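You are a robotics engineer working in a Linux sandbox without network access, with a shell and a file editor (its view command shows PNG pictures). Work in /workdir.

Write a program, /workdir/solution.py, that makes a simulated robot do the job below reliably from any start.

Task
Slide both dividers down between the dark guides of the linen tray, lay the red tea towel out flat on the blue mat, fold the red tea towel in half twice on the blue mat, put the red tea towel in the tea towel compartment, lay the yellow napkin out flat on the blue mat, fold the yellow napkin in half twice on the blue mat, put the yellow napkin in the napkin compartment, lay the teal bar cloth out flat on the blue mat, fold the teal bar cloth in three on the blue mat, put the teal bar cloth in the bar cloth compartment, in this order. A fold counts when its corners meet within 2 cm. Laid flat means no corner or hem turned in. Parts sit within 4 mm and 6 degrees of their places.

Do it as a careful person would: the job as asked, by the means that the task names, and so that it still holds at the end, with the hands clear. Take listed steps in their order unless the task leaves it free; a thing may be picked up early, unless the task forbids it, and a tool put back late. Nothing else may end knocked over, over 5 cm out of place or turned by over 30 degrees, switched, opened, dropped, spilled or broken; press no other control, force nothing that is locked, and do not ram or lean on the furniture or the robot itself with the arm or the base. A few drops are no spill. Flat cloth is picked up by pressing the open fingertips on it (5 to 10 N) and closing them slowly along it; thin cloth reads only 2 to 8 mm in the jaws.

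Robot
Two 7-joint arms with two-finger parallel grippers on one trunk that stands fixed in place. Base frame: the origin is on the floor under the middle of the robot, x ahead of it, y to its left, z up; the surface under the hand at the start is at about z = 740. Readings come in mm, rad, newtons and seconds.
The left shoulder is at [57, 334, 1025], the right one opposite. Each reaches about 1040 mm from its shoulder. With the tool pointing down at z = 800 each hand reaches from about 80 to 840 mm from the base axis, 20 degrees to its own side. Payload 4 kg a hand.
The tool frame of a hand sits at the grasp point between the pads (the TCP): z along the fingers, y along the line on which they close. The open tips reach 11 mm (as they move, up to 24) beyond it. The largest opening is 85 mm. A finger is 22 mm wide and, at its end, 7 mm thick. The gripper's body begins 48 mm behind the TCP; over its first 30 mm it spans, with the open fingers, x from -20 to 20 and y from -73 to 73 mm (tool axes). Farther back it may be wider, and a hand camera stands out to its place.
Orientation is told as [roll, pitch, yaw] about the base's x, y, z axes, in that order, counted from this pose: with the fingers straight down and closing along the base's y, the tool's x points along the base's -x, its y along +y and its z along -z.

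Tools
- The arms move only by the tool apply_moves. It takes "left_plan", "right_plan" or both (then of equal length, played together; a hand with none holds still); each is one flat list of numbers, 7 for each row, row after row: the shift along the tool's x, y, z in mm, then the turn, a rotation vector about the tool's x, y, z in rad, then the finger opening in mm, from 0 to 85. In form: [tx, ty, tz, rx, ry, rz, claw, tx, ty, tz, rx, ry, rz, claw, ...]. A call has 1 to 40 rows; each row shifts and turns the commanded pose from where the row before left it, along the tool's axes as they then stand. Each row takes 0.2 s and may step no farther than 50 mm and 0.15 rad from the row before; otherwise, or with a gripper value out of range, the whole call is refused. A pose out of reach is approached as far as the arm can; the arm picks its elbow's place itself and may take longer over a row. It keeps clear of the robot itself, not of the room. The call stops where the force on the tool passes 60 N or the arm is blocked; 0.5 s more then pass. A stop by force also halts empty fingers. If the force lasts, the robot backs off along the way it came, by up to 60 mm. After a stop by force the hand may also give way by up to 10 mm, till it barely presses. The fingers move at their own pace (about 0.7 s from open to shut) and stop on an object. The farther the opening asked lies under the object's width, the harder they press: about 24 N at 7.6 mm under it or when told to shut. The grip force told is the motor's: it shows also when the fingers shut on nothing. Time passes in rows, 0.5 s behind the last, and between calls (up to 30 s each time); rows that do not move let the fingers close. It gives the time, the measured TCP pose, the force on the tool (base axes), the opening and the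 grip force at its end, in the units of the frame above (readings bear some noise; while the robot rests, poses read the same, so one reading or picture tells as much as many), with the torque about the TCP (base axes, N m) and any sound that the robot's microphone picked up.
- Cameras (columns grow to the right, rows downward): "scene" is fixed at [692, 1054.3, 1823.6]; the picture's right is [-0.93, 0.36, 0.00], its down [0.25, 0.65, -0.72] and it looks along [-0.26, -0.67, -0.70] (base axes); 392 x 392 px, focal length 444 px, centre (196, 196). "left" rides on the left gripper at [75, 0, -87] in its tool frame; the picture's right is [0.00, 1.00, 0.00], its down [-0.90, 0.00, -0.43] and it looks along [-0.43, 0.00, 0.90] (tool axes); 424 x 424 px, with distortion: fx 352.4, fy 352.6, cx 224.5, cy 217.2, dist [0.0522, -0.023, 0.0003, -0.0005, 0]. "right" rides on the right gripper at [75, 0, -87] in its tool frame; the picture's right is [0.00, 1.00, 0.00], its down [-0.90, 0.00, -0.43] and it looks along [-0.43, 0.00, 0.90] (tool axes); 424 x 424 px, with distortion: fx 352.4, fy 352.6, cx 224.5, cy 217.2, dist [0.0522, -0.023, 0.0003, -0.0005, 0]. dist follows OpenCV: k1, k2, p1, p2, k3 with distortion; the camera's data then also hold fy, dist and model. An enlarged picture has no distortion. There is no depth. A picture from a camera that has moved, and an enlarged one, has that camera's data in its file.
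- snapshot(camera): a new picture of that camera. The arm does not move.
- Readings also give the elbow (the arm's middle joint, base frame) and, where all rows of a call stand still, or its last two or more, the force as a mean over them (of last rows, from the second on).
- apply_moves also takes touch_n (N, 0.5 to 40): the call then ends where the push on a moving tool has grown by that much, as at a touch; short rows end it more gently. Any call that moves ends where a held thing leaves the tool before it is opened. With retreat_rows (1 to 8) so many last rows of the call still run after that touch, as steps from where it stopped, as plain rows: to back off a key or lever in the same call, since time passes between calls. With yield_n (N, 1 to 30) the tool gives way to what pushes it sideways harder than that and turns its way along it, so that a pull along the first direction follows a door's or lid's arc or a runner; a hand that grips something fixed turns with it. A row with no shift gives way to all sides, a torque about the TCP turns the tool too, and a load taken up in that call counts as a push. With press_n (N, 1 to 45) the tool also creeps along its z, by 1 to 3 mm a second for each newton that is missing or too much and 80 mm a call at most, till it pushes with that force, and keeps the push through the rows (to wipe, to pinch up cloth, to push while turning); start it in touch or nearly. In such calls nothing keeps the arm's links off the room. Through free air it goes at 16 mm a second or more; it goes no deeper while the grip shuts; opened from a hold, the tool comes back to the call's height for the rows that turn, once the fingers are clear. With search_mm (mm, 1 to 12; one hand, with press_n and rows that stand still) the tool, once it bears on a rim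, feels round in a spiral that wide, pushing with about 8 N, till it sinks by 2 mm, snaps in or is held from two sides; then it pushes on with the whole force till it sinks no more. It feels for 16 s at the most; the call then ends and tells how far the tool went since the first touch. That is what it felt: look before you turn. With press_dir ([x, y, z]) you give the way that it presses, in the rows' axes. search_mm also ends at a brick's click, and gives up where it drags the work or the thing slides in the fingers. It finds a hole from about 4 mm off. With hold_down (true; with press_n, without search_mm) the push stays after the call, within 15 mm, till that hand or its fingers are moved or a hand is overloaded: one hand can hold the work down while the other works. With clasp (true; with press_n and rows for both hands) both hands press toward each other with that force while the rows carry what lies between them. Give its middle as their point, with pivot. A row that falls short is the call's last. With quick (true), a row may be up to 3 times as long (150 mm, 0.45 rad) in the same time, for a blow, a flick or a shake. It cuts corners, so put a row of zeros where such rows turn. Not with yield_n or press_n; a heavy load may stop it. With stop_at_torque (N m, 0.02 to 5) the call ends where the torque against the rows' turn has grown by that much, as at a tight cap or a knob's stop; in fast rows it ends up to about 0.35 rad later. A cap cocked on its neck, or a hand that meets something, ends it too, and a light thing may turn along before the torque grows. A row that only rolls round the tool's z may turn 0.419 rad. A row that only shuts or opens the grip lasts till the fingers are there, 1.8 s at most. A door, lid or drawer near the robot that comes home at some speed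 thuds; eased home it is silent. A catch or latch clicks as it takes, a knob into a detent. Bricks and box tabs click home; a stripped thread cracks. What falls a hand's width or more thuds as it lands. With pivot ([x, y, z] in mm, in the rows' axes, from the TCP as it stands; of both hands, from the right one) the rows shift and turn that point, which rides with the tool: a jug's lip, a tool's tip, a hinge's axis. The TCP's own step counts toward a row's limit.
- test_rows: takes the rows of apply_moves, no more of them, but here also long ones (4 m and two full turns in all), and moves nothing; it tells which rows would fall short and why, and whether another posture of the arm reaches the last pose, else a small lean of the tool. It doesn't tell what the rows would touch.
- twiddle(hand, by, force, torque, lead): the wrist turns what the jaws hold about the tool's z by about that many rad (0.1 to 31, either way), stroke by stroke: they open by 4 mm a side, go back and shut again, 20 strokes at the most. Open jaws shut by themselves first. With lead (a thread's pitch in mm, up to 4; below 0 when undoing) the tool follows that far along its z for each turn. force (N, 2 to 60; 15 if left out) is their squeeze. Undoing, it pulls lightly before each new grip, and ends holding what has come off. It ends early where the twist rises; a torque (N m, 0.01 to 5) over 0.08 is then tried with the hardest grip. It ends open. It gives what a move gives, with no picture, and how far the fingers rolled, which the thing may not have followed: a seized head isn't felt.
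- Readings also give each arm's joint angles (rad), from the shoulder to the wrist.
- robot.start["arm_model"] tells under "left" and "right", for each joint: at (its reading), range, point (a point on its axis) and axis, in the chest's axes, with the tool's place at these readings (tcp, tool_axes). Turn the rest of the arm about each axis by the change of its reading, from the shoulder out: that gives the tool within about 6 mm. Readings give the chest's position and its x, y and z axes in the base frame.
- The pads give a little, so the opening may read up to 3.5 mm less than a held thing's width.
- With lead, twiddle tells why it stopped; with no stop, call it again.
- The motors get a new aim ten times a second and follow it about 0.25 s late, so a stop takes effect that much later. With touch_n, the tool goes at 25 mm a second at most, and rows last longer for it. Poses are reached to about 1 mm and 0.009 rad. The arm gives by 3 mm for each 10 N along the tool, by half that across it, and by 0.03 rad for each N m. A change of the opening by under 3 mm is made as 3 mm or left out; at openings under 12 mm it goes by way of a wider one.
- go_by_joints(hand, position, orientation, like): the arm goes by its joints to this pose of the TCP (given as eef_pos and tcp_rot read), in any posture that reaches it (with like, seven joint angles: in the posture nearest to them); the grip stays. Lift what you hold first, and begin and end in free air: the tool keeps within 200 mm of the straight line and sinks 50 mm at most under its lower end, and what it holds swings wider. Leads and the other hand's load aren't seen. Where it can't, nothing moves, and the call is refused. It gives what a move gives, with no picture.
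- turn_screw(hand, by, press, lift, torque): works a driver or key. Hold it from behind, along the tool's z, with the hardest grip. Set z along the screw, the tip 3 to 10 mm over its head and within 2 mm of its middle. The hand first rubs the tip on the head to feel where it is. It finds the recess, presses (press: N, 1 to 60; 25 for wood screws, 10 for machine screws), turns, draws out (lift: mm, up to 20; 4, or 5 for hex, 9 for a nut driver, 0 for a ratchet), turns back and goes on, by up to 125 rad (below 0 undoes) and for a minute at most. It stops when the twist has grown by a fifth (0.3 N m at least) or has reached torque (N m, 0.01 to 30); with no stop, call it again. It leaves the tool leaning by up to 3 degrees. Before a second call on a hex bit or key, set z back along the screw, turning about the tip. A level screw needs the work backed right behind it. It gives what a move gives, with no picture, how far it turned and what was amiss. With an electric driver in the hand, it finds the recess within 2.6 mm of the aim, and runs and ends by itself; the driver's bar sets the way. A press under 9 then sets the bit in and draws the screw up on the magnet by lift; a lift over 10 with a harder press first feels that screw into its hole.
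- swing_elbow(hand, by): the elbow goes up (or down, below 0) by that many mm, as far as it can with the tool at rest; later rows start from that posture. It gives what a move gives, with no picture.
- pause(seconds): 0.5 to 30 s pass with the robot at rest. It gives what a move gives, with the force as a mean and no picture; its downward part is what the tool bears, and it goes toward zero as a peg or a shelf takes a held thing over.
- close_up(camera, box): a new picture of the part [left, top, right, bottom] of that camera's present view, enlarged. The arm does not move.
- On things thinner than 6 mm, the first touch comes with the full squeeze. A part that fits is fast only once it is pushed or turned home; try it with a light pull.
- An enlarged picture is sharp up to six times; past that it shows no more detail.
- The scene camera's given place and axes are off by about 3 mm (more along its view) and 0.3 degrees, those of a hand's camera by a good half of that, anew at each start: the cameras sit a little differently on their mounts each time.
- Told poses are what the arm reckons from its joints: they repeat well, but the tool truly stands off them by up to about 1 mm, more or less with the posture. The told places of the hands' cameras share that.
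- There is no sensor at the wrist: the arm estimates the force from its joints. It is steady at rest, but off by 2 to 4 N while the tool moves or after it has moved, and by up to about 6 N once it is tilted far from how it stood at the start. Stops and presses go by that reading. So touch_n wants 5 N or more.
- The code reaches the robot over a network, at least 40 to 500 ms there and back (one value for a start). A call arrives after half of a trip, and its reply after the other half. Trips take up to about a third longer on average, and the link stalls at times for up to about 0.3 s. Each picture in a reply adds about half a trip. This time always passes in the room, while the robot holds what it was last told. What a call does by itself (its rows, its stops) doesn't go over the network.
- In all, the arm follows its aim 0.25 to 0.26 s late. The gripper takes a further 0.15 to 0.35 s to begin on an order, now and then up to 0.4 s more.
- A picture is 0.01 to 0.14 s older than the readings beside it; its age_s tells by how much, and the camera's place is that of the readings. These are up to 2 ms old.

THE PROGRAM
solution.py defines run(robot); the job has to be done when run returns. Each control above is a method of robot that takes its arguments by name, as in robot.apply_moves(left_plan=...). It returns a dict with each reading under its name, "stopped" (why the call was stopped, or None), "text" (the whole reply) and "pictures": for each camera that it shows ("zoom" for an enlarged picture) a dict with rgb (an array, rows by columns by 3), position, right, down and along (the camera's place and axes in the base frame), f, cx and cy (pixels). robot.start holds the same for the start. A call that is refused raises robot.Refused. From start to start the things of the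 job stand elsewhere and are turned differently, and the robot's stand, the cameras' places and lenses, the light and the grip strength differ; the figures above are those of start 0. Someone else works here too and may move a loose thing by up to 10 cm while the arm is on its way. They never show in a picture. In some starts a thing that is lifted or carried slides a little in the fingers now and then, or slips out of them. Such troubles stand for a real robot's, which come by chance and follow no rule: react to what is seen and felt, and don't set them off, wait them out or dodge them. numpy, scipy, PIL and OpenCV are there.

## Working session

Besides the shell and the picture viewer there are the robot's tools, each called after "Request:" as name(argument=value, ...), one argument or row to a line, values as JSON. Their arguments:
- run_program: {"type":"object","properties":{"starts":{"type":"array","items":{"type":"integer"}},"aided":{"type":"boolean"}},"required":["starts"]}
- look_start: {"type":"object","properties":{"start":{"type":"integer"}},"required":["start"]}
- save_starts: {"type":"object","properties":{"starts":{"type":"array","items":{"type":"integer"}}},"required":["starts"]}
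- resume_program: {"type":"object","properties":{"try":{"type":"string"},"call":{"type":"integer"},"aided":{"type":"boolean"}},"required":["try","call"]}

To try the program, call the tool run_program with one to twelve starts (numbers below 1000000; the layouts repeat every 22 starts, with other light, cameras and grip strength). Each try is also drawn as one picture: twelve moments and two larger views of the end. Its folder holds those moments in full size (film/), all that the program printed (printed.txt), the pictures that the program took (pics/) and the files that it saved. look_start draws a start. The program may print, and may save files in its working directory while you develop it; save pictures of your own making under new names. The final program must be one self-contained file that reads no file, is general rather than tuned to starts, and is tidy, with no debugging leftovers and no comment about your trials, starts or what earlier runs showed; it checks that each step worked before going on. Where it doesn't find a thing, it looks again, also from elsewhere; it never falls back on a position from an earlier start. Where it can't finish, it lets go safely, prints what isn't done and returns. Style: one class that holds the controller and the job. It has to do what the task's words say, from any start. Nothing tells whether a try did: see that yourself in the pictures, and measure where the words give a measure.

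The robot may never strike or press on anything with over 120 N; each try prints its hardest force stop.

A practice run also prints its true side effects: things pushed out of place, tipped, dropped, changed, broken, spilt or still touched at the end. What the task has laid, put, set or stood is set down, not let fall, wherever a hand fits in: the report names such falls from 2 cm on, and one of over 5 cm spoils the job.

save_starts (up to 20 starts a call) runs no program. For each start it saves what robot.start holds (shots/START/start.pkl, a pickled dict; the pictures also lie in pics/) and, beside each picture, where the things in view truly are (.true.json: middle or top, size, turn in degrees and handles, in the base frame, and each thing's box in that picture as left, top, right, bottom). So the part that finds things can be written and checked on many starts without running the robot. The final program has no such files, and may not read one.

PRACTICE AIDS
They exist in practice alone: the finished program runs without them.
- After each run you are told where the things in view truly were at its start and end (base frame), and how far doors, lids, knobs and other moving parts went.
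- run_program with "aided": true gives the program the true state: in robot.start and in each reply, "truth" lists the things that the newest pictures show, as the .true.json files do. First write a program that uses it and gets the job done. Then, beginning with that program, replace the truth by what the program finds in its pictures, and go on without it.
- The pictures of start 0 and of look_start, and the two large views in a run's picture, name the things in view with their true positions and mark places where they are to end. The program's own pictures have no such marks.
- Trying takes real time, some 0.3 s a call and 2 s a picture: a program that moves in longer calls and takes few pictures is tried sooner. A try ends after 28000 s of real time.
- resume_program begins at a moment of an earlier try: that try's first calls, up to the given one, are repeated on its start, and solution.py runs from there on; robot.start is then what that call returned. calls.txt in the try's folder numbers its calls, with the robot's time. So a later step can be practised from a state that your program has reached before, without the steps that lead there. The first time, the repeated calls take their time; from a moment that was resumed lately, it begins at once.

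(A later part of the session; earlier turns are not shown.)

```bash
cd /workdir; cat dev/p4_cloth.py
```

```text
    # ------------------------------------------------------------------ handling cloth

    def work_fingers(self, hands, widths, draws, force):
        """Press the fingertips on the cloth and take them through the widths.

        A hand with a way in `draws` moves so that its finger on that side stays in its place."""
        for _ in range(3):
            now, first = self.poses(hands), min(self.width(hand) for hand in hands)
            path = [{hand: shifted(now[hand], [*draws.get(hand, np.zeros(2)) * (first - width) / 2, tip_rise(first) - tip_rise(width)])
                     for hand in hands} for width in widths]
            downward = {"press_dir": (-axes_of(*now.values())[2]).tolist()} if len(now) == 1 else {}
            if self.play(path, widths, press_n=force, **downward):
                return
            reached = min(self.width(hand) for hand in hands)
            widths = [reached] * 3 + [width for width in widths[:-1] if (width - reached) * (widths[-1] - reached) > 0] + widths[-1:]

    def pinch(self, poses, opening, draws={}, lift=(0, 0, 30), pile=0.0, least=0.6, most=None):
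        """Pinch the cloth at the given poses and raise it a little.  True if every hand holds more than `least` of it.

        A hand that has too little tries again with a wider bite.  With `most`, the pinch has to be
        no thicker than that and to succeed at once; otherwise the cloth is smoothed out again."""
        def at(height):
            return {hand: at_height(poses[hand], self.level + height + pile * (height > 10) + 11 * np.sin(np.linalg.norm(poses[hand][4:])) - tip_rise(opening))
                    for hand in empty}

        empty = list(poses)
        if not self.travel(eased(at(65), 20)[0], opening):
            return False
        for _ in range(3):
            if not self.move(at(32), grip=opening):
                break
            self.move(at(7), step=5, touch_n=7)
            if any(self.pose(hand)[2] > pose[2] and self.force(hand)[2] > 4 for hand, pose in at(16).items()):
                break
            self.work_fingers(empty, [opening] * 5 + [*np.arange(opening - 5, 12, -5), 0, 0], draws, 10)
            self.hook("shut", [self.width(hand) for hand in poses])
            if most and any(self.holds([hand], most) for hand in poses):
                self.work_fingers(empty, [0, 0], {}, 3)
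            clean = not (most and any(self.holds([hand], most) for hand in poses))
            shut = {hand: at_height(pose, max(pose[2], self.level + 5)) for hand, pose in self.poses(poses).items()}
            if clean and self.holds(poses, least):
                self.move({hand: shifted(pose, lift) for hand, pose in shut.items()})
            empty = [hand for hand in poses if not self.holds([hand], least)]
            self.hook("pinched", [self.width(hand) for hand in poses])
            if clean and not empty:
                return True
            self.move(shut)
            if most:
                self.work_fingers(list(poses), [0, 0, *np.arange(15, opening + 6, 5)], {}, 8)
                self.nudge(poses, [0, 0, 60], step=30)
                return False
            self.let_go(empty, 18, 30)
            opening = min(opening + 8, 85)
        return False

    def holds(self, hands, least=0.6):
        return all(self.width(hand) > least for hand in hands)

    def let_go(self, hands, opening, rise=60.0):
        self.set_fingers(hands, opening)
        self.nudge(hands, [0, 0, rise], step=30)

    def give_up_hold(self, hands=HANDS):
        """Trail whatever the hands still hold down on the mat, and let go."""
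        hands = sorted(hands, key=lambda hand: (self.holds([hand]), self.pose(hand)[2]))
        for hand in hands:
            pose = self.pose(hand)
            if hand == hands[-1] and self.holds([hand]):
                height = pose[2] - self.level
                toward = unit(self.mat - pose[:2]) * min(height, np.linalg.norm(self.mat - pose[:2]) + 60) * (height > 70)
                self.move(eased({hand: pose_at(pose[:2] + toward, self.level + 25, pose[3])})[0], step=30)
            self.set_fingers([hand], 50)
            self.nudge([hand], [0, 0, 30] - 50 * axes_of(self.pose(hand))[:, 2], step=30)
            self.move({hand: self.rest_pose(hand)})

    def plan_lay(self, holds, inward, span, landings, profile, face=1):
        """A way to lift a cloth by two holds, keep them `span` apart and trail it down, with its cost.

        A hold is a spot and the direction in which the fingers close.  The cloth lies toward `inward`.
        The profile gives the way down as (distance to go, height, lean)."""
        drafts = []
        for (left, right), (trail, end, price) in itertools.product((holds, holds[::-1]), landings):
            line, centre = left[0] - right[0], (left[0] + right[0]) / 2
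            outward = -face * np.sign(cross(line, inward)) * normal(line)
            turn = wrapped(bearing(trail) - bearing(outward))
            top, height = end - profile[0][0] * trail, profile[0][1]
            keys = [(centre, 0, 0, np.linalg.norm(line), 0, 20), (centre, 60, 0, span - 3, 0, 4),
                    ((2 * centre + top) / 3, max(height * 0.6, 80), 0.25, span - 3, 0, 1),
                    ((centre + 2 * top) / 3, height * 0.9, 0.65, span - 3, 0, 1), (top, height, 1, span - 3, 0, 1)]
            keys += [(end - back * trail, z, 1, span, lean, 1 if back else 8) for back, z, lean in profile]
            for yaws in itertools.product(yaws_across("left", *left), yaws_across("right", *right)):
                stations = [({hand: pose_at(middle + SIDE[hand] * apart / 2 * heading(bearing(line) + turn * share),
                                            self.level + z, yaw + turn * share, lean * trail)
                              for hand, yaw in zip(HANDS, yaws)}, rocking) for middle, z, share, apart, lean, rocking in keys]
                drafts.append((stations, price + 0.1 * abs(turn)))
        return best_way(drafts)

    def line_of_hands(self):
        return self.pose("left")[:2] - self.pose("right")[:2]

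    def tension(self):
        return (self.force("right") - self.force("left"))[:2] @ unit(self.line_of_hands()) / 2

    def stretch(self, longest):
        """Part the hands till the cloth between them is just taut; gives by how much they have parted."""
        line = self.line_of_hands()
        for _ in range(3 * (self.tension() < 3.5)):
            room = longest - np.linalg.norm(self.line_of_hands())
            parted = {hand: shifted(self.pose(hand), SIDE[hand] * room / 2 * unit(line)) for hand in HANDS}
            if room < 5 or self.move(parted, step=5, touch_n=5) or self.tension() > 1.8 or not self.holds(HANDS):
                break
        return self.line_of_hands() - line - (1.5 * np.clip(self.tension(), 0, 14) + 2) * unit(line)

    # ------------------------------------------------------------------ spreading
    # The cloth is hung up by a pinch in its middle.  A corner that hangs out is taken flat between the
    # pads, and the free hand runs down its hem to the next corner.  So no corner gets a crease.

    def work_place(self):
        return np.array([self.mat[0], np.clip(0, self.mat[1] - 110, self.mat[1] + 20)])

    def is_free(self, spot):
        """Whether fingers can come down on a spot: on the table or in a compartment, and clear of the divider rest."""
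        along, across = (spot - self.tray[:2]) @ box_axes(self.tray)[:2, :2]
        if abs(across) < INSIDE[1] / 2 - 40 and abs(along) < INSIDE[0] / 2 - 40:
            return np.abs(along - np.array(SLOTS)).min() > 40
        return spot[0] > self.mat[0] - MAT_SIZE[0] / 2 - 5 and all(
            depth_in(box, spot) < -28 for box in self.obstacles + [footprint(self.tray, TRAY)])

    def find_cloth(self, colour):
        """The shape of a cloth, wherever it lies."""
        for middle in self.sightings(lambda pic, places: patch_of(pic, colour, places, self.level + 10)[0]):
            hand = "left" if middle[1] > -100 else "right"
            for _ in range(2):
                self.travel(self.view_poses([hand], middle, 10), 85)
                shape = self.shape_in([self.picture(hand)], colour, middle)
                if shape is None or shape["whole"]:
                    break
                middle = shape["middle"]
            if shape is not None:
                return shape
        raise RuntimeError(f"the {CLOTHS[colour]['name']} is not to be seen")

    def hang_up(self, shape, colour):
        """Pinch a cloth off its middle, so that one corner hangs lowest, and hold it up over the mat.

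        Gives the hand that has it, or None."""
        outline, diagonal, drafts = shape["outline"], np.hypot(*CLOTHS[colour]["size"]), []
        offsets = (outline[::12] - shape["middle"]) * self.random.uniform(0.3, 0.5, (len(outline[::12]), 1))
        spots = shape["middle"] + offsets
        merits = np.array([min(depth_in(outline, spot), 30.) * self.is_free(spot) for spot in spots])
        merits += (merits > 12) * np.linalg.norm(offsets, axis=1) / 2
        for index in [*np.argsort(-merits)[:3], np.argmin(spots[:, 0] + 1000 * (merits <= 12))]:
            for hand, across in itertools.product(HANDS, (AHEAD, LEFTWARD)):
                for yaw in yaws_across(hand, spots[index], across) if merits[index] > 8 else ():
                    stations = [(pose_at(spots[index], self.level, yaw), 20), (pose_at(spots[index], self.level + 60, yaw), 20),
                                (pose_at((3 * spots[index] + self.work_place()) / 4, self.level + 0.8 * diagonal, yaw), 1),
                                (pose_at(self.work_place(), self.level + min(diagonal, 420), SIDE[hand] * 0.85 * np.pi), 1)]
                    drafts.append(([({hand: pose}, rocking) for pose, rocking in stations], 0.3 * (hand == "right") - merits[index] / 100))
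        way, _ = best_way(drafts, 6)
        if way is None:
            raise RuntimeError(f"the {CLOTHS[colour]['name']} is out of reach")
        (hand,) = way[0]
        self.travel({OTHER[hand]: self.rest_pose(OTHER[hand])})
        return hand if self.pinch(way[0], 44, pile=14) and self.move(*way[2:], step=35) and self.holds([hand]) else None

    def side_view(self, hand, colour, azimuth):
        """Look from the side at a cloth that hangs low over the mat.

        Gives the camera's place; for each downward tip of the outline, the lines of sight to it and
        to its edges; and a test that tells which places the cloth may fill."""
        axis, out = self.work_place(), heading(azimuth)
        pose = pose_at(axis, self.level + 75, azimuth + SIDE[hand] * np.pi, 0.77 * out)
        self.move(eased({hand: shifted(pose, np.r_[265 * out, 124] - axes_of(pose) @ CAMERA)})[0], grip=85)
        pic = self.picture(hand)
        eye, places = pic["position"], grid((0, self.level + 60), (160, 120))
        xy, z = axis + places[..., :1] * normal(out), places[..., 1]
        behind = lifted(pic, xy, np.minimum(z, eye[2] - 1)[..., None], self.level)
        tint, seen = sample(pic, xy, z)
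        seen &= np.linalg.norm(behind - xy, axis=-1) < 750
        maybe, sure = colour_masks(tint, colour)
        near = distance_to(sure)
        hides_mat = self.on_mat(behind, -6) & (tint[..., :2] @ MAT_TINT < 0.65 * MAT_TINT @ MAT_TINT)
        labels, _ = ndimage.label(ndimage.binary_opening(seen & (hides_mat | maybe & (near < 30)), np.ones((1, 3))))
        parts = np.flatnonzero(np.bincount(labels[sure | (hides_mat & (near < 70))])[1:] > 40) + 1
        inner, tips = ndimage.binary_erosion(seen, iterations=3), []
        for label in parts:
            outline = outline_of(labels == label, places)
            heights = outline[:, 1] + 1e-6 * np.arange(len(outline))
            for index in np.flatnonzero(heights == ndimage.minimum_filter1d(heights, 31, mode="wrap")):
                tip, *edges = points = outline[(index + np.array([0, -26, 26])) % len(outline)]
                if inner[tuple(np.round(tip - places[0, 0]).astype(int))] and cross(*(edges - tip)) < 60:
                    tips.append(np.c_[axis + points[:, :1] * normal(out), points[:, 1]] - eye)

        def may_fill(points):
            hits = eye + (points - eye) * ((axis - eye[:2]) @ out) / ((points - eye)[:, :2] @ out)[:, None]
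            cells = np.c_[(hits[:, :2] - axis) @ normal(out), hits[:, 2]] - places[0, 0]
            return ndimage.map_coordinates(np.isin(labels, parts) | ~seen, cells.T, order=0, cval=1)

        self.hook("view", eye, tips)
        return eye, sorted(tips, key=lambda sights: sights[0, 2])[:5], may_fill

    def corner_holds(self, hand, colour):
        """The ways to take a corner of the cloth that hangs from the other hand.

        Each tells the holder's yaw that turns the corner's edge to this hand, the spot to take as seen from the
        holder, the hand's roll, the slant of the far hem, a cost, and what share of the fingers may meet cloth."""
        side, holder = SIDE[hand], self.pose(OTHER[hand])
        azimuths = sorted(side * np.array([0.75, 1.3, 1.85]), key=lambda azimuth: abs(azimuth - bearing(self.pose(hand)[4:])))
        eyes, tips, tests = zip(*[self.side_view(hand, colour, azimuth) for azimuth in azimuths])
        lowest = min([eye[2] + found[0][0, 2] for eye, found in zip(eyes, tips) if found], default=0)
        for match in itertools.product(*[[(eye, sight) for sight in found] + [None] for eye, found in zip(eyes, tips)]):
            if match.count(None) > 1:
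                continue
            seen_from, sights = zip(*filter(None, match))
            tip, miss = meeting_point(seen_from, [sight[0] for sight in sights])
            if miss > (1.5 if None in match else 4) or tip[2] < self.level + 8 or not all(may_fill(tip + NEAR_TIP).any() for may_fill in tests):
                continue
            hems, misfit = hems_at(tip, seen_from, sights)
            misfit += 0.4 * (None in match)
            for near, far in (hems, hems[::-1]):
                face, spot = np.cross(near, far), tip + 13 * near + 14 * far
                out = unit(normal(face[:2])) * np.sign(normal(face[:2]) @ (near - far)[:2])
                x, y, _ = axes_of(pose_at(spot, 0, bearing(out) + np.pi, 1.5 * out)).T
                roll = np.clip(np.arctan((face @ x) / (face @ y)), -0.6, 0.6)
                jaws = spot + (JAWS + [0, 0, 12]) @ axes_of(pose_at(spot, 0, bearing(out) + np.pi + roll, 1.5 * out)).T
                risk = np.all([may_fill(jaws) for may_fill in tests], 0).mean()
                cost = miss / 10 + 2 * misfit + 0.7 * far[2] + face[2] ** 2 + (tip[2] - lowest) / 60 + max(0, (holder[:2] - tip[:2]) @ out) / 80
                self.hook("tip", tip, miss, misfit, cost, risk, wrapped(side * 1.35 - bearing(out)))
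                for turn in wrapped(side * 1.35 - bearing(out)) + np.array([0, 2, -2]) * np.pi:
                    if wrist_room(OTHER[hand], shifted(holder, [0, 0, 0, turn])) > 0.25:
                        yield dict(yaw=holder[3] + turn, spot=spun(spot - holder[:3], turn), roll=roll, slant=np.arcsin(far[2]),
                                   cost=cost + 0.05 * abs(turn), risk=risk + 0.1 * (abs(turn) > 0.9))

    def turn_holder(self, holder, z, yaw, rise=0.0):
        """Hold the cloth at a height and a yaw, leaning so that the hand can still go up by `rise`, and let it settle."""
        self.move({holder: at_height(eased({holder: pose_at(self.work_place(), z + rise, yaw)})[0][holder], z)}, step=20)
        self.set_fingers([holder], *[0] * 6)

    def choose_corner(self, hand, colour):
        """Turn the hanging cloth till a corner shows that the fingers can reach freely.

        Gives the best way to take a tip, marked as sure if it is such a corner; None if no tip shows."""
        holder, options, yaws = OTHER[hand], [], []
        for _ in range(5):
            now = self.pose(holder)
            eye, tips, _ = self.side_view(hand, colour, SIDE[hand] * 0.75)
            rise = self.level + 48 - eye[2] - tips[0][0, 2] if tips else -90
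            if abs(rise) < 16 or now[2] + rise < self.level + 130:
                break
            self.turn_holder(holder, now[2] + rise, now[3], 80)
        for look in range(4):
            if yaws:
                unseen = [option for option in options if np.abs(wrapped(option["yaw"] - np.array(yaws))).min() > 0.4]
                unseen.append(dict(cost=1.9, yaw=SIDE[holder] * (0.2 * np.pi + (abs(yaws[-1]) + 0.9) % (1.5 * np.pi))))
                self.turn_holder(holder, self.pose(holder)[2], min(unseen, key=lambda option: option["cost"])["yaw"], 80)
            if not self.holds([holder]):
                return None
            yaws.append(self.pose(holder)[3])
            options = [option for option in options if abs(wrapped(option["yaw"] - yaws[-1])) > 0.4] + list(self.corner_holds(hand, colour))
            options.sort(key=lambda option: option["cost"] + 3 * option["risk"])
            for option in options:
                if option["risk"] < 0.12 + 0.015 * look and option["cost"] + 3 * option["risk"] < 1.5 + 0.27 * look:
                    return dict(option, sure=True)
        return dict(options[0], sure=False) if options else None

    def take_tip(self, hand, colour, hold):
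        """Take a tip of the cloth that the other hand holds up.  True if the hand has it."""
        holder, out = OTHER[hand], heading(SIDE[hand] * 1.35)
        self.hook("choice", hold)
        pose = pose_at(self.work_place() + hold["spot"][:2], self.level + 150, SIDE[hand] * (1.35 + np.pi) + hold["roll"], 1.5 * out)
        self.move({hand: shifted(pose, [*190 * out, 40])}, grip=38)
        self.turn_holder(holder, pose[2] - hold["spot"][2], hold["yaw"])
        pose[:3], ahead = self.pose(holder)[:3] + hold["spot"], axes_of(pose)[:, 2]
        self.move({hand: shifted(pose, -70 * ahead)}, {hand: shifted(pose, (12 if hold["sure"] else 20) * ahead)}, step=28)
        self.hook("at tip", hand)
        self.set_fingers([hand], 0)
        if not self.holds([hand]):
            self.move({hand: shifted(pose, -150 * ahead)})
        return self.holds([hand])

    def holds_one_layer(self, hand, colour):
        return self.holds([hand]) and self.width(hand) < CLOTHS[colour]["thickness"] + 0.3

    def tracing(self, hand, top, down, back):
        """The level pose of a hand at the hem that hangs from the other one."""
        lean = np.clip(np.arctan2(down, back), 1.1, 1.38) if down > 150 else 1.38
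        return {hand: pose_at(top[:2] + [0, SIDE[hand] * back], top[2] - down, SIDE[hand] * OUTWARD, (0, SIDE[hand] * lean))}

    def presenting(self, hand, colour, lean):
        """The pose from which a hand lets a cloth hang by its corner, with a hem toward the other hand."""
        z = self.level + np.hypot(*CLOTHS[colour]["size"]) + 20
        return eased({hand: pose_at(self.work_place(), z, SIDE[hand] * np.pi / 2, (0, SIDE[hand] * min(lean, 1.2)))}, 5)[0]

    def present(self, holder, colour, lean):
        """Let the cloth hang from one hand, with the other one open and ready beside it."""
        self.grip[OTHER[holder]] = 40
        self.move({**self.presenting(holder, colour, lean), **self.tracing(OTHER[holder], self.presenting(holder, colour, 0)[holder], 100, 190)}, step=30)
        self.set_fingers([holder], *[0] * 5)

    def hand_over(self, hand, colour):
        """Raise the hand that has a corner, rolling it with the cloth while the other one swings round and lets go."""
        other, side = OTHER[hand], SIDE[hand]
        low, high, top = self.pose(hand), self.pose(other), self.presenting(hand, colour, 0)[hand]
        way = []
        for share in (1 / 3, 2 / 3, 1):
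            pose = low + share * (pose_at(top, top[2], top[3] + side * (np.pi - 2.1), (0, side * 1.4)) - low)
            apart = min(np.linalg.norm(high[:3] - low[:3]) * (1 - 0.25 * share), 330 - 130 * share)
            swung = pose[:3] + [-apart * np.sin(2.1 * share), -35 * side * share, apart * np.cos(2.1 * share)]
            way.append(eased({hand: pose, other: np.r_[swung, high[3:]]})[0])
        if not self.move(*way, step=30):
            return False
        self.set_fingers([other], 50)
        self.nudge([other], [0, -side * 120, 30])
        return self.holds([hand])

    def trace_hem(self, hand, colour, lengths, held, lean):
        """Run loose jaws down the hem from the other hand, which has `held` of it, and take the next corner.

        Whether the hem is still between the pads is felt by shutting them.  They back away from it till they
        lose it, and so learn where to take it near its edge.  Gives which of the lengths it has, or None."""
        holder, gap = OTHER[hand], CLOTHS[colour]["thickness"] + 7
        self.present(holder, colour, lean)
        top = self.pose(holder)

        def at(along, back):
            return self.tracing(hand, top, np.sqrt(along ** 2 - back ** 2), back)

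        def slide(*stations):
            for way in (stations, stations[-1:]):
                path = [self.poses([hand])] + self.path_through(way, 18)
                path[-1:] = [{hand: path[-1][hand] + share * (path[-2][hand] - path[-1][hand])} for share in (0.45, 0.25, 0.1, 0, 0)]
                if self.play(path, [gap] * (len(path) - 1) + [0]) or np.linalg.norm(self.force(hand)) > 10:
                    break
            self.hook("slid", hand)
            return self.holds([hand]) and self.width(hand) < gap - 2

        def slide_from_top(end, back, bow=8):
            self.move(self.tracing(hand, top, top[2] - self.pose(hand)[2], 170), self.tracing(hand, top, 30, 90), grip=40)
            self.move(at(30, -4), step=20)
            self.hook("enter", hand)
            return slide(at(end / 2, back / 2 - bow), at(end, back))

        length, end = lengths[0], lengths[0] - held - 20
        back = next((back for back in (0.3 * end - 40, 0.2 * end - 50) if self.holds([holder]) and slide_from_top(end, back)), None)
        if back is None:
            return None
        if lengths[-1] > length and slide(at(end + lengths[-1] - length, back + 16)):
            length, end, back = lengths[-1], end + lengths[-1] - length, back + 16
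        if self.holds([hand]) or slide_from_top(end, back):
            while back < 150 and slide(at(end - 50, back - 8), at(end, back + 14)):
                back += 14
        taken = any(slide_from_top(end, back - margin, bow) and self.holds_one_layer(hand, colour) for margin, bow in ((6, 10), (16, 20)))
        return length if taken else None

    def lay_out(self, tracer, colour, slant):
        """Draw the hem between the hands level and taut, trail the cloth down on the mat and let go.

        The hands lean far out at first, so that the pull goes through the very hem.  Then they tilt forward:
        as the hem goes slack, it falls away from the cloth.  The first corner lands as it lies in the jaws."""
        holder, now, (width, depth) = OTHER[tracer], self.poses(), CLOTHS[colour]["size"]
        span, room = np.linalg.norm(now[holder][:3] - now[tracer][:3]), max(MAT_SIZE[1] - width - 40, 0) / 2
        end = self.mat + [depth - 176, np.clip(60 - self.mat[1], 0, room)]
        cramped = {"left": 0, "right": np.interp(end[1] - width / 2 - footprint(self.tray, TRAY)[:, 1].max(), [80, 200], [0.45, 0])}
        wide = {holder: 1.45, tracer: max(slant, 0) + 0.5}
        low = {holder: 1.45, tracer: 0.45 - cramped[tracer]}
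        aside = SIDE[holder] * (np.pi / 2 + 0.85 * np.clip(slant, 0, 0.9))
        landing = np.r_[aside + SIDE[holder] * np.pi / 2, (1 - cramped[holder]) * heading(aside)]

        def station(to_go, z, span, tilt, leans, swing=np.pi / 2, landed=0.0):
            half = span / 2 * np.array([0, SIDE[holder] * np.sin(swing), np.cos(swing)])
            poses = {hand: shifted(tilted(pose_at(end - [to_go, 0], self.level + z, SIDE[hand] * yaw, (0, SIDE[hand] * leans[hand])), tilt), way * half)
                     for hand, yaw, way in ((holder, np.pi / 2, 1), (tracer, OUTWARD, -1))}
            poses[holder][3:] += landed * (landing - poses[holder][3:])
            return eased(poses)[0]

        def taut():
            return np.linalg.norm(self.line_of_hands() + self.stretch(width - 5))

        height = (now[holder][2] + now[tracer][2]) / 2 - self.level
        if not self.move(station(depth / 2, height + 10, span - 8, 0, {holder: 1.3, tracer: 1.3}, 0.8),
                         station(depth / 2, depth + 30, span - 8, 0, wide), step=30):
            return False
        span = taut()
        self.hook("taut", span)
        if not (self.holds(HANDS) and self.move(station(depth / 2 + 30, depth + 30, span, 0.8, wide), station(depth + 35, depth + 20, span - 2, 0.8, low), step=30)):
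            return False
        span = taut()
        self.hook("taut", span)
        way = [station(to_go, 18 + share * (depth - 36), span + 5 * landed, 0.7, low, landed=landed)
               for to_go, share, landed in ((depth + 20, 1, 0), (0.66 * depth + 28, 0.66, 0.4), (0.33 * depth + 30, 0.3, 0.8), (25, 0.04, 1), (0, 0, 1))]
        if not (self.holds(HANDS) and self.move(*way, step=30)):
            return False
        self.hook("down")
        self.set_fingers(HANDS, 21)
        drawn = shifted(self.pose(holder), [34, SIDE[holder] * (28 - 45 * cramped[holder]), 8])
        self.move({**station(-52, 16, span, 0.5, low, landed=1), holder: drawn},
                  {**station(-58, 80, span, 0.3, low, landed=1), holder: shifted(drawn, [0, 0, 70])}, step=20)
        return True

    def open_in_air(self, shape, colour):
        """Take a cloth up, get hold of both ends of a long hem and lay it down by these.

        A doubtful hold still serves to hang a square cloth anew, with another tip lowest."""
        holder = self.hang_up(shape, colour)
        for _ in range(4):
            hold = holder and self.choose_corner(OTHER[holder], colour)
            lengths = sorted(set(CLOTHS[colour]["size"]))
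            if hold is None or len(lengths) > 1 and not hold["sure"]:
                return False
            if not self.take_tip(OTHER[holder], colour, hold):
                continue
            slant = hold["slant"]
            while True:
                holder, length = OTHER[holder], None
                if not self.hand_over(holder, colour):
                    return False
                sure = hold["sure"] and self.holds_one_layer(holder, colour)
                for lean, held in ((0.55, 26), (0.25, 46)) * sure:
                    length = self.trace_hem(OTHER[holder], colour, lengths, held, slant + lean)
                    if length is not None or not self.holds([holder]):
                        break
                if length is None or not self.holds(HANDS):
                    break
                if length == lengths[-1]:
                    if self.lay_out(OTHER[holder], colour, slant):
                        return True
                    break
                lengths, slant = lengths[1:], 0
            holder = next((hand for hand in (holder, OTHER[holder]) if self.holds([hand])), None)
            if holder is None:
                return False
            self.present(holder, colour, 0)
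            self.turn_holder(holder, self.pose(holder)[2], SIDE[holder] * 0.85 * np.pi, 80)
        return False
```

```bash
cd /workdir; cat dev/p5_fold.py; sed -n 338,459p dev/p1_head.py; sed -n 1,58p dev/p2_core.py
```

```text
    # ------------------------------------------------------------------ folding

    @staticmethod
    def facing(quad, way):
        """A figure's corners, beginning with the two of the side that lies farthest along a way."""
        return np.roll(quad, -np.argmax((quad + np.roll(quad, -1, 0)) @ way), 0)

    def lift_in_half(self, quad):
        """Lift a cloth by its middle line and trail it down doubled, with the fold, its spine, ahead."""
        quad = self.facing(quad, AHEAD)
        middles = (quad[[0, 1]] + quad[[3, 2]]) / 2
        along, width = unit(middles[1] - middles[0]), np.linalg.norm(middles[1] - middles[0])
        depth = np.linalg.norm(quad[0] + quad[1] - quad[2] - quad[3]) / 4
        opening = 42
        hang = depth - opening / 2
        middle = np.array([max(self.mat[0] - 110, 385) + depth / 2, self.mat[1] + min(MAT_SIZE[1] / 2 - width / 2 - 10, 50)])
        way, _ = self.plan_lay([(spot, normal(along)) for spot in middles + [13 * along, -13 * along]], -AHEAD, width - 27,
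                               [(AHEAD, middle + (depth / 2 - 22) * AHEAD, 0)],
                               [(hang + 85, hang + 30, 0), (hang + 60, hang - 10, 0.1), (hang, hang - 16, 0.2), (hang / 2, hang / 2 - 5, 0.3), (0, 10, 0.4)])
        if way and self.pinch(way[0], opening, most=4.5) and self.move(*way[2:6]) and self.hook("hung", "left") and self.move(*way[5:], step=25):
            self.hook("laid", "left")
            self.let_go(HANDS, 24)
        else:
            self.give_up_hold(HANDS)

    def ends_of(self, quad, out):
        """A strip's corners: the end toward `out`, then the other, each with its corner at the spine, which is ahead, first."""
        quad = self.facing(quad, out)
        return quad[[0, 1, 3, 2]] if quad[0, 0] > quad[1, 0] else quad[[1, 0, 2, 3]]

    def scoop(self, hand, ends, leaves):
        """Take the end of a folded cloth flat between the pads, near its open side.  True if they have all its leaves.

        The other hand lifts it by its spine, so that the lower finger can slide under every leaf."""
        def under(aside, reach, height=1.5, width=56):
            spot = ends[1] + aside * across - reach * out
            pose = pose_at(spot, self.level + height + 6, yaws_across(hand, spot, out)[0], 1.03 * out)
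            return shifted(pose, width / 2 * np.r_[-np.cos(1.03) * out, np.sin(1.03)] + tip_rise(width) * axes_of(pose)[:, 2])

        helper, breadth, depth, back, lift, opening = OTHER[hand], np.linalg.norm(ends[0] - ends[1]), 28, 68, 42, 56
        bite, rock, over, pinched, scooped = {2: (42, 0.07, 0, 0.6, 1.0), 4: (54, 0.06, 12, 2.15, 2.6)}[leaves]
        out, across = unit(ends[0] + ends[1] - ends[2] - ends[3]), unit(ends[0] - ends[1])
        spot = ends[0] + back * unit(ends[2] - ends[0]) - (bite / 2 - 7) * across
        yaw = max(yaws_across(helper, spot, normal(out)), key=lambda yaw: heading(yaw) @ out)
        hold = eased({helper: pose_at(spot, self.level + 20, yaw, -0.15 * out + rock * across)}, 20)[0][helper]
        if not self.travel({hand: under(breadth + 18, -70, 90), **eased({helper: at_height(hold, self.level + 70)})[0]}, opening):
            return False
        if not self.pinch({helper: hold}, bite, {helper: -across}, [0, 0, lift, 0, *-0.2 * out - rock * across], least=pinched):
            return False
        self.hook("raised")
        entry = breadth - max(bite, 52)
        self.move({hand: under(breadth + 18, -10, 20)}, {hand: under(breadth + 18, depth)}, step=30)
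        self.move({hand: under(entry, depth)}, step=12)
        self.hook("lift")
        self.nudge([helper], [0, 0, 5 - lift], step=14)
        self.set_fingers([helper], *[self.grip[helper]] * 4, press_n=5, hold_down=True)
        self.hook("pinned")
        self.move({hand: under(INSET - over, depth)}, {hand: under(INSET, depth)}, step=12)
        self.hook("in")
        self.play([{hand: under(INSET, depth, 2.5, opening * share)} for share in (1, 1, 0.75, 0.5, 0.25, 0, 0, 0)], 0)
        self.nudge([helper], [0, 0, 8])
        self.set_fingers([helper], max(32, self.grip[helper]))
        self.move(*[{helper: shifted(self.pose(helper), [*-away * out, up])} for away, up in ((20, 50), (120, 140))])
        self.hook("held", hand)
        if self.holds([hand], scooped):
            return True
        self.play([{hand: under(INSET, depth, 2.5, opening * share)} for share in (0, 0, 0.25, 0.5, 0.75, 1, 1)], opening)
        self.move({hand: under(INSET, -30, 4)}, {hand: under(INSET, -60, 80)}, step=20)
        return False

    def look_past(self, hand, colour, ends):
        """The shape of a cloth whose end a hand has just scooped up, as seen by the other hand; without it, the hand lets go."""
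        other = OTHER[hand]
        self.move(self.view_poses([other], ends[2:].mean(0), 30, 280), grip=85)
        shape = self.shape_in([self.picture(other)], colour, ends.mean(0))
        self.move({other: self.rest_pose(other)})
        if shape is None:
            self.give_up_hold([hand])
        return shape

    def fold_end_over(self, colour, quad):
        """Take a strip's left end over onto its right end."""
        ends = self.ends_of(quad, LEFTWARD)
        if not self.scoop("left", ends, 2):
            return
        shape = self.look_past("left", colour, ends)
        if shape is None:
            return
        ends, start = self.ends_of(quad_of(shape["outline"])[0], LEFTWARD), self.pose("left")
        back = unit(ends[1] - ends[3])
        end = start[:2] - ((start[:2] - ends[3]) @ back - 29) * back - 3 * AHEAD
        self.hook("ends", ends, end)
        half = np.linalg.norm(end - start[:2]) / 2
        keys = [(0.08, 0.3 * half + 10, 0.75), (0.3, 0.76 * half + 9, 0.3), (0.6, 0.76 * half + 9, 0), (0.85, 0.4 * half + 18, -0.3), (1, 18, -0.4)]
        way = [eased({"left": pose_at(start[:2] + share * (end - start[:2]), self.level + z, start[3], lean * back)})[0] for share, z, lean in keys]
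        if self.move(*way, step=28):
            self.hook("end")
            return self.let_go(["left"], 50)
        self.give_up_hold(["left"])

    def fold_in_three(self, quad):
        """Pinch a cloth a third of the way in and lay that line on the far hem, so that its three leaves zigzag."""
        quad = self.facing(quad, AHEAD)
        far, near = quad[:2], quad[[3, 2]]
        along = unit(far[1] - far[0])
        forth, drafts = -normal(along), []
        keys = [(1 / 3, 0, 0, 20), (0.54, 48, 0, 4), (0.66, 58, 0.1, 2), (0.8, 46, 0.3, 2), (0.89, 20, 0.4, 4)]
        for hands in itertools.permutations(HANDS):
            for yaws in itertools.product(*[yaws_across(hand, spot, forth) for hand, spot in zip(hands, near)]):
                drafts.append(([({hand: pose_at(spot, self.level + z, yaw, lean * forth)
                                  for hand, spot, yaw in zip(hands, near + share * (far - near) + [15 * along, -15 * along], yaws)}, rocking)
                                for share, z, lean, rocking in keys], 0))
        way, _ = best_way(drafts)
        if way and self.pinch(way[0], 56, dict.fromkeys(HANDS, forth), [*8 * forth, 25]) and self.move(*way[1:], step=20):
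            self.hook("end")
            self.let_go(HANDS, 30)
        else:
            self.give_up_hold(HANDS)

    # ------------------------------------------------------------------ putting away

    def compartment(self, colour):
        return self.tray[:2] + np.mean(CLOTHS[colour]["compartment"]) * heading(self.tray[3])

    def carry(self, colour, quad):
        """Take a folded cloth by its open end and trail it into its compartment.  True if it was set down there.

        The hand leans as it did in taking it: so the leaves land as they lay."""
        ends = self.ends_of(quad, -LEFTWARD)
        shape = self.scoop("right", ends, 4) and self.look_past("right", colour, ends)
        if not shape:
            return False
        edge, far = (ends[k + 1] + INSET * unit(ends[k] - ends[k + 1]) for k in (0, 2))
        start, out, hang = self.pose("right"), unit(edge - far), np.linalg.norm(edge - far) - 24
        last_lean, free_lean = np.interp([270 - hang, 236 - hang], [40, 60, 80, 100, 125, 150], [0, 0.3, 0.5, 0.63, 0.88, 1])
        trail = -normal(heading(wrapped(self.tray[3], np.pi)))
        first = self.compartment(colour) + ((start[:2] - shape["middle"]) @ normal(out) - 1) * normal(trail) - 130 * trail
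        way = [pose_at(start[:2] - 0.2 * hang * out, self.level + 0.5 * hang, start[3], out),
               pose_at(start[:2] - 0.6 * hang * out, self.level + hang + 66, start[3], 0.7 * out)]
        way += [pose_at(first + along * trail, self.level + 6 + z, start[3] + wrapped(bearing(trail) - bearing(out)), lean * trail)
                for along, z, lean in ((25, hang + 60, 0.7), (32, hang + 10, 1.03), (hang / 2 + 20, hang / 2 + 15, 1.03),
                                       (hang - 20, 50, min(last_lean + 0.3, 1.03)), (hang, 15, last_lean),
                                       (hang + 2, 18, last_lean), (hang + 34, 8 + 11 * free_lean, free_lean), (hang + 38, 80, free_lean))]
        way = [eased({"right": pose}, 0.6)[0] for pose in way]
        if not (self.move(*way[:3], step=30) and self.move(*way[3:-3], step=25) and self.holds(["right"])):
            self.give_up_hold(["right"])
            return False
        self.hook("end", "right")
        self.move(way[-3], way[-3], way[-3], grip=26)
        self.move(way[-2], step=10)
        self.move(way[-1], step=30)
        return True

    def carry_strip(self, colour, quad):
        """Squeeze a long, narrow pad across near both its ends, and set it down in its compartment.  True if it was set down there."""
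        def holding(middle, along, z):
            return {hand: pose_at(middle + SIDE[hand] * 66 * along, self.level + z, SIDE[hand] * OUTWARD + bearing(along) - np.pi / 2,
                                  SIDE[hand] * leans[hand] * along) for hand in HANDS}

        quad = self.facing(quad, LEFTWARD)
        start = quad.mean(0), unit(quad[:2].mean(0) - quad[2:].mean(0))
        goal = self.compartment(colour), normal(heading(wrapped(self.tray[3], np.pi)))
        leans = {"left": 0.05, "right": 0.05}
        while leans["left"] < 0.8 and max(faults(holding(*goal, z)).max() for z in (10, 110)) > 0:
            leans["left"] += 0.05
        if not self.pinch(holding(*start, 0), 85, pile=22):
            self.let_go(HANDS, 85)
            return False
        if not (self.move(*[eased(holding(*place, 110))[0] for place in (start, goal)], step=30)
                and self.move(holding(*goal, 22), step=15) and self.holds(HANDS)):
            self.give_up_hold()
            return False
        self.hook("end", "right")
        self.set_fingers(HANDS, 68)
        self.nudge(HANDS, [0, 0, 90], step=20)
        return True

    def hook(self, tag, *what):
        return True

    return quad, np.abs(off).min(0).max()


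def excess_of(outline, size):
    """By how much the sides of the rectangle round an outline differ from a size."""
    return np.abs(np.sort(cv2.minAreaRect(outline.astype(np.float32))[1]) - np.sort(size)).max()


def disc(width):
    return cv2.getStructuringElement(cv2.MORPH_ELLIPSE, (width, width))


def grooves_in(tint):
    """The dark lines and gaps under the edges of leaves.  The red light hardly shows the towel's checks."""
    light = cv2.GaussianBlur(tint[..., 0] + tint[..., 2], (0, 0), 1.0)
    return np.any([cv2.morphologyEx(light, cv2.MORPH_BLACKHAT, disc(width)) > depth for width, depth in ((9, 0.06), (41, 0.38))], 0)


def leaf_corners(pic, colour, tip, axes, z):
    """The corners that show of a stack of leaves, along the `axes` that lead inward from its tip.

    The grooves under the edges part the cloth into cells.  A corner is the tip of a cell that is no sliver."""
    step = 0.3
    places = grid((22, 22), 42, step)
    tint, seen = sample(pic, tip + places @ axes, z)
    patch = ndimage.binary_opening(seen & unlike_bamboo(tint, colour), disc(5))
    if not patch.any():
        return []
    patch &= main_part(ndimage.binary_dilation(patch, disc(13)), patch)
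    cloth = cv2.fillConvexPoly(np.zeros(seen.shape, np.uint8), cv2.convexHull(cv2.findNonZero(patch.astype(np.uint8))), 1) > 0
    dark = grooves_in(tint) & cloth
    depth = step * distance_to(dark | ~cloth)
    cores, count = ndimage.label(depth > 4)

    def foremost(part, turn=0.0):
        return places[part][np.argmin(places[part] @ heading(np.pi / 4 + turn))]

    corners = [foremost(cloth, turn) + 1 for turn in (-0.3, 0, 0.3)]
    for core in range(1, count + 1):
        gaps = np.linalg.norm(places - foremost(cores == core), axis=2)
        near = foremost(main_part((depth > 1.6) & (gaps < 9), gaps < 1))
        if np.linalg.norm(near - foremost(cores == core)) < 6 and near.max() < 52:
            # A raised corner lies over the near end of the gap under it.
            way = near - 1.6 + np.arange(0, 9, step)[:, None] * unit(axes @ (pic["position"][:2] - tip))
            gap = ndimage.map_coordinates(dark, ((way[6:-1] - places[0, 0]) / step).T, order=0)
            corners.append(way[6 + np.argmin(np.r_[gap, False])])
    return corners


def meeting_point(eyes, sights):
    """The place nearest to lines of sight, and by how much the worst of them misses it."""
    across = [np.eye(3) - np.outer(unit(sight), unit(sight)) for sight in sights]
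    point = np.linalg.solve(np.sum(across, 0), np.sum([a @ eye for a, eye in zip(across, eyes)], 0))
    return point, max(np.linalg.norm(a @ (point - eye)) for a, eye in zip(across, eyes))


def hems_at(tip, eyes, sights):
    """The directions of a hanging corner's two hems that best fit its edges in the views, and the misfit."""
    turns = np.array(list(itertools.product(np.arange(0, np.pi, 0.08), np.arange(-0.7, 0.71, 0.14), np.arange(-0.7, 0.71, 0.1))))
    hems = Rotation.from_euler("ZXY", turns).as_matrix() @ np.array([[1, -1], [0, 0], [1, 1]]) / np.sqrt(2)
    misfit = 0.05 * (turns[:, 1:] ** 2).sum(1)
    for eye, sight in zip(eyes, sights):
        right = unit(np.cross(tip - eye, [0, 0, 1]))
        up = np.cross(right, unit(tip - eye))
        edges = np.array([unit(edge) - unit(sight[0]) for edge in sight[1:]])
        misfit += ((np.sort(np.arctan2(right @ hems, up @ hems)) - np.sort(np.arctan2(edges @ right, edges @ up))) ** 2).sum(1)
    return hems[misfit.argmin()].T, misfit.min()


# A box is the vector [x, y, z, yaw, pitch, roll].  A view is a camera's place, a level, and the
# points on that level behind the outline of what the camera sees of bamboo.

def box_axes(box):
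    return Rotation.from_euler("ZYX", box[3:]).as_matrix()


def box_corners(box, size):
    return box[:3] + np.array(list(itertools.product((-0.5, 0.5), repeat=3))) * size @ box_axes(box).T


def footprint(box, size):
    return cv2.convexHull(box_corners(box, size)[:, :2].astype(np.float32))[:, 0].astype(float)


def off_box(views, box, size):
    """How far each point of the views lies outside a box's outline."""
    corners, distances = box_corners(box, size), []
    for eye, z, points in views:
        shadow = eye[:2] + (corners[:, :2] - eye[:2]) * (eye[2] - z) / (eye[2] - corners[:, 2:])
        hull = shadow[cv2.convexHull(shadow.astype(np.float32), returnPoints=False)[:, 0]]
        out = -normal((np.roll(hull, -1, 0) - hull).T)
        out /= np.linalg.norm(out, axis=0)
        distances.append((points @ out - (hull * out.T).sum(1)).max(1))
    return np.concatenate(distances)


def fit_box(views, box, size, free, scales):
    """The box that fits the views best when its `free` entries may change, with ever less regard for strays."""
    box, units = box.copy(), np.array([1, 1, 1, 0.007, 0.007, 0.05])[free]

    def misfit(x):
        trial = box.copy()
        trial[free] += x * units
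        return np.r_[off_box(views, trial, size), 0.05 * x]

    for scale in scales:
        box[free] += units * optimize.least_squares(misfit, np.zeros(len(free)), loss="arctan", f_scale=scale, max_nfev=15, ftol=1e-4).x
    return box


def view_of(pic, mask, seen, places, z):
    contours = cv2.findContours(mask.astype(np.uint8), cv2.RETR_EXTERNAL, cv2.CHAIN_APPROX_NONE)[0]
    columns, rows = np.vstack([np.zeros((0, 1, 2), int), *contours])[::3, 0].T
    inside = ndimage.binary_erosion(seen, iterations=4)[rows, columns]
    return pic["position"], z, places[rows[inside], columns[inside]]


def without(views, dropped):
    parts = np.split(dropped, np.cumsum([len(points) for _, _, points in views])[:-1])
    return [(eye, z, points[~part]) for (eye, z, points), part in zip(views, parts)]


class LinenJob:
    def __init__(self, robot):
        self.robot = robot
        self.reading = robot.start
        self.begun = time.time()
        self.grip = {hand: 85.0 for hand in HANDS}
        self.mount = {hand: np.zeros(6) for hand in HANDS}
        self.grey = {}
        self.mat = np.array([440., 0.])
        self.mat_turn = 0.0
        self.level = 742.0
        self.tray = self.tray_as_shown = None
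        self.obstacles = []
        self.last_seen = None
        self.random = np.random.default_rng(0)

    # ------------------------------------------------------------------ moving

    def pose(self, hand):
        axes = Rotation.from_euler("xyz", self.reading[hand + "_tcp_rot"]).as_matrix() @ DOWN
        up = -axes[:, 2]
        pose = pose_at(self.reading[hand + "_eef_pos"], 0, 0, unit(up[:2]) * np.arctan2(np.hypot(*up[:2]), up[2]))
        pose[:3] = self.reading[hand + "_eef_pos"] - TIP * up
        closing = DOWN @ axes_of(pose).T @ axes[:, 1]
        joints = self.reading[hand + "_joint angles"]
        by_joint = bearing(wrist_of(hand, pose)) + SIDE[hand] * (np.pi - joints[6] - np.pi * round(joints[4] / np.pi))
        pose[3] = by_joint + wrapped(bearing(closing) - np.pi / 2 - by_joint)
        return pose

    def poses(self, hands=HANDS):
        return {hand: self.pose(hand) for hand in hands}

    def force(self, hand):
        return np.array(self.reading.get(hand + "_mean force", self.reading[hand + "_force"]))

    def width(self, hand):
        return self.reading[hand + "_gripper_width"]

    def play(self, path, grips=None, **options):
        """Play a list of poses for one or both hands, one row each.  True if it was played to its end."""
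        lead = self.path_through(path[:1], 45)[:-1]
        if grips is not None:
            grips = np.pad(np.broadcast_to(grips, len(path)), (len(lead), 0), "edge")
        path = lead + path
        for first in range(0, len(path), 40):
            plans = {}
            for hand in path[0]:
                rows, last = [], self.pose(hand)
                for number, poses in enumerate(path[first:first + 40], first):
                    axes, then = axes_of(last), axes_of(poses[hand])
                    shift = poses[hand][:3] - TIP * then[:, 2] - last[:3] + TIP * axes[:, 2]
                    if grips is not None:
                        self.grip[hand] = grips[number]
                    rows += [*axes.T @ shift, *Rotation.from_matrix(axes.T @ then).as_rotvec(), self.grip[hand]]
                    last = poses[hand]
                plans[hand + "_plan"] = [float(value) for value in rows]
            self.reading = self.robot.apply_moves(**plans, **options)
            if self.reading["stopped"] or "out of reach" in self.reading["text"]:
```

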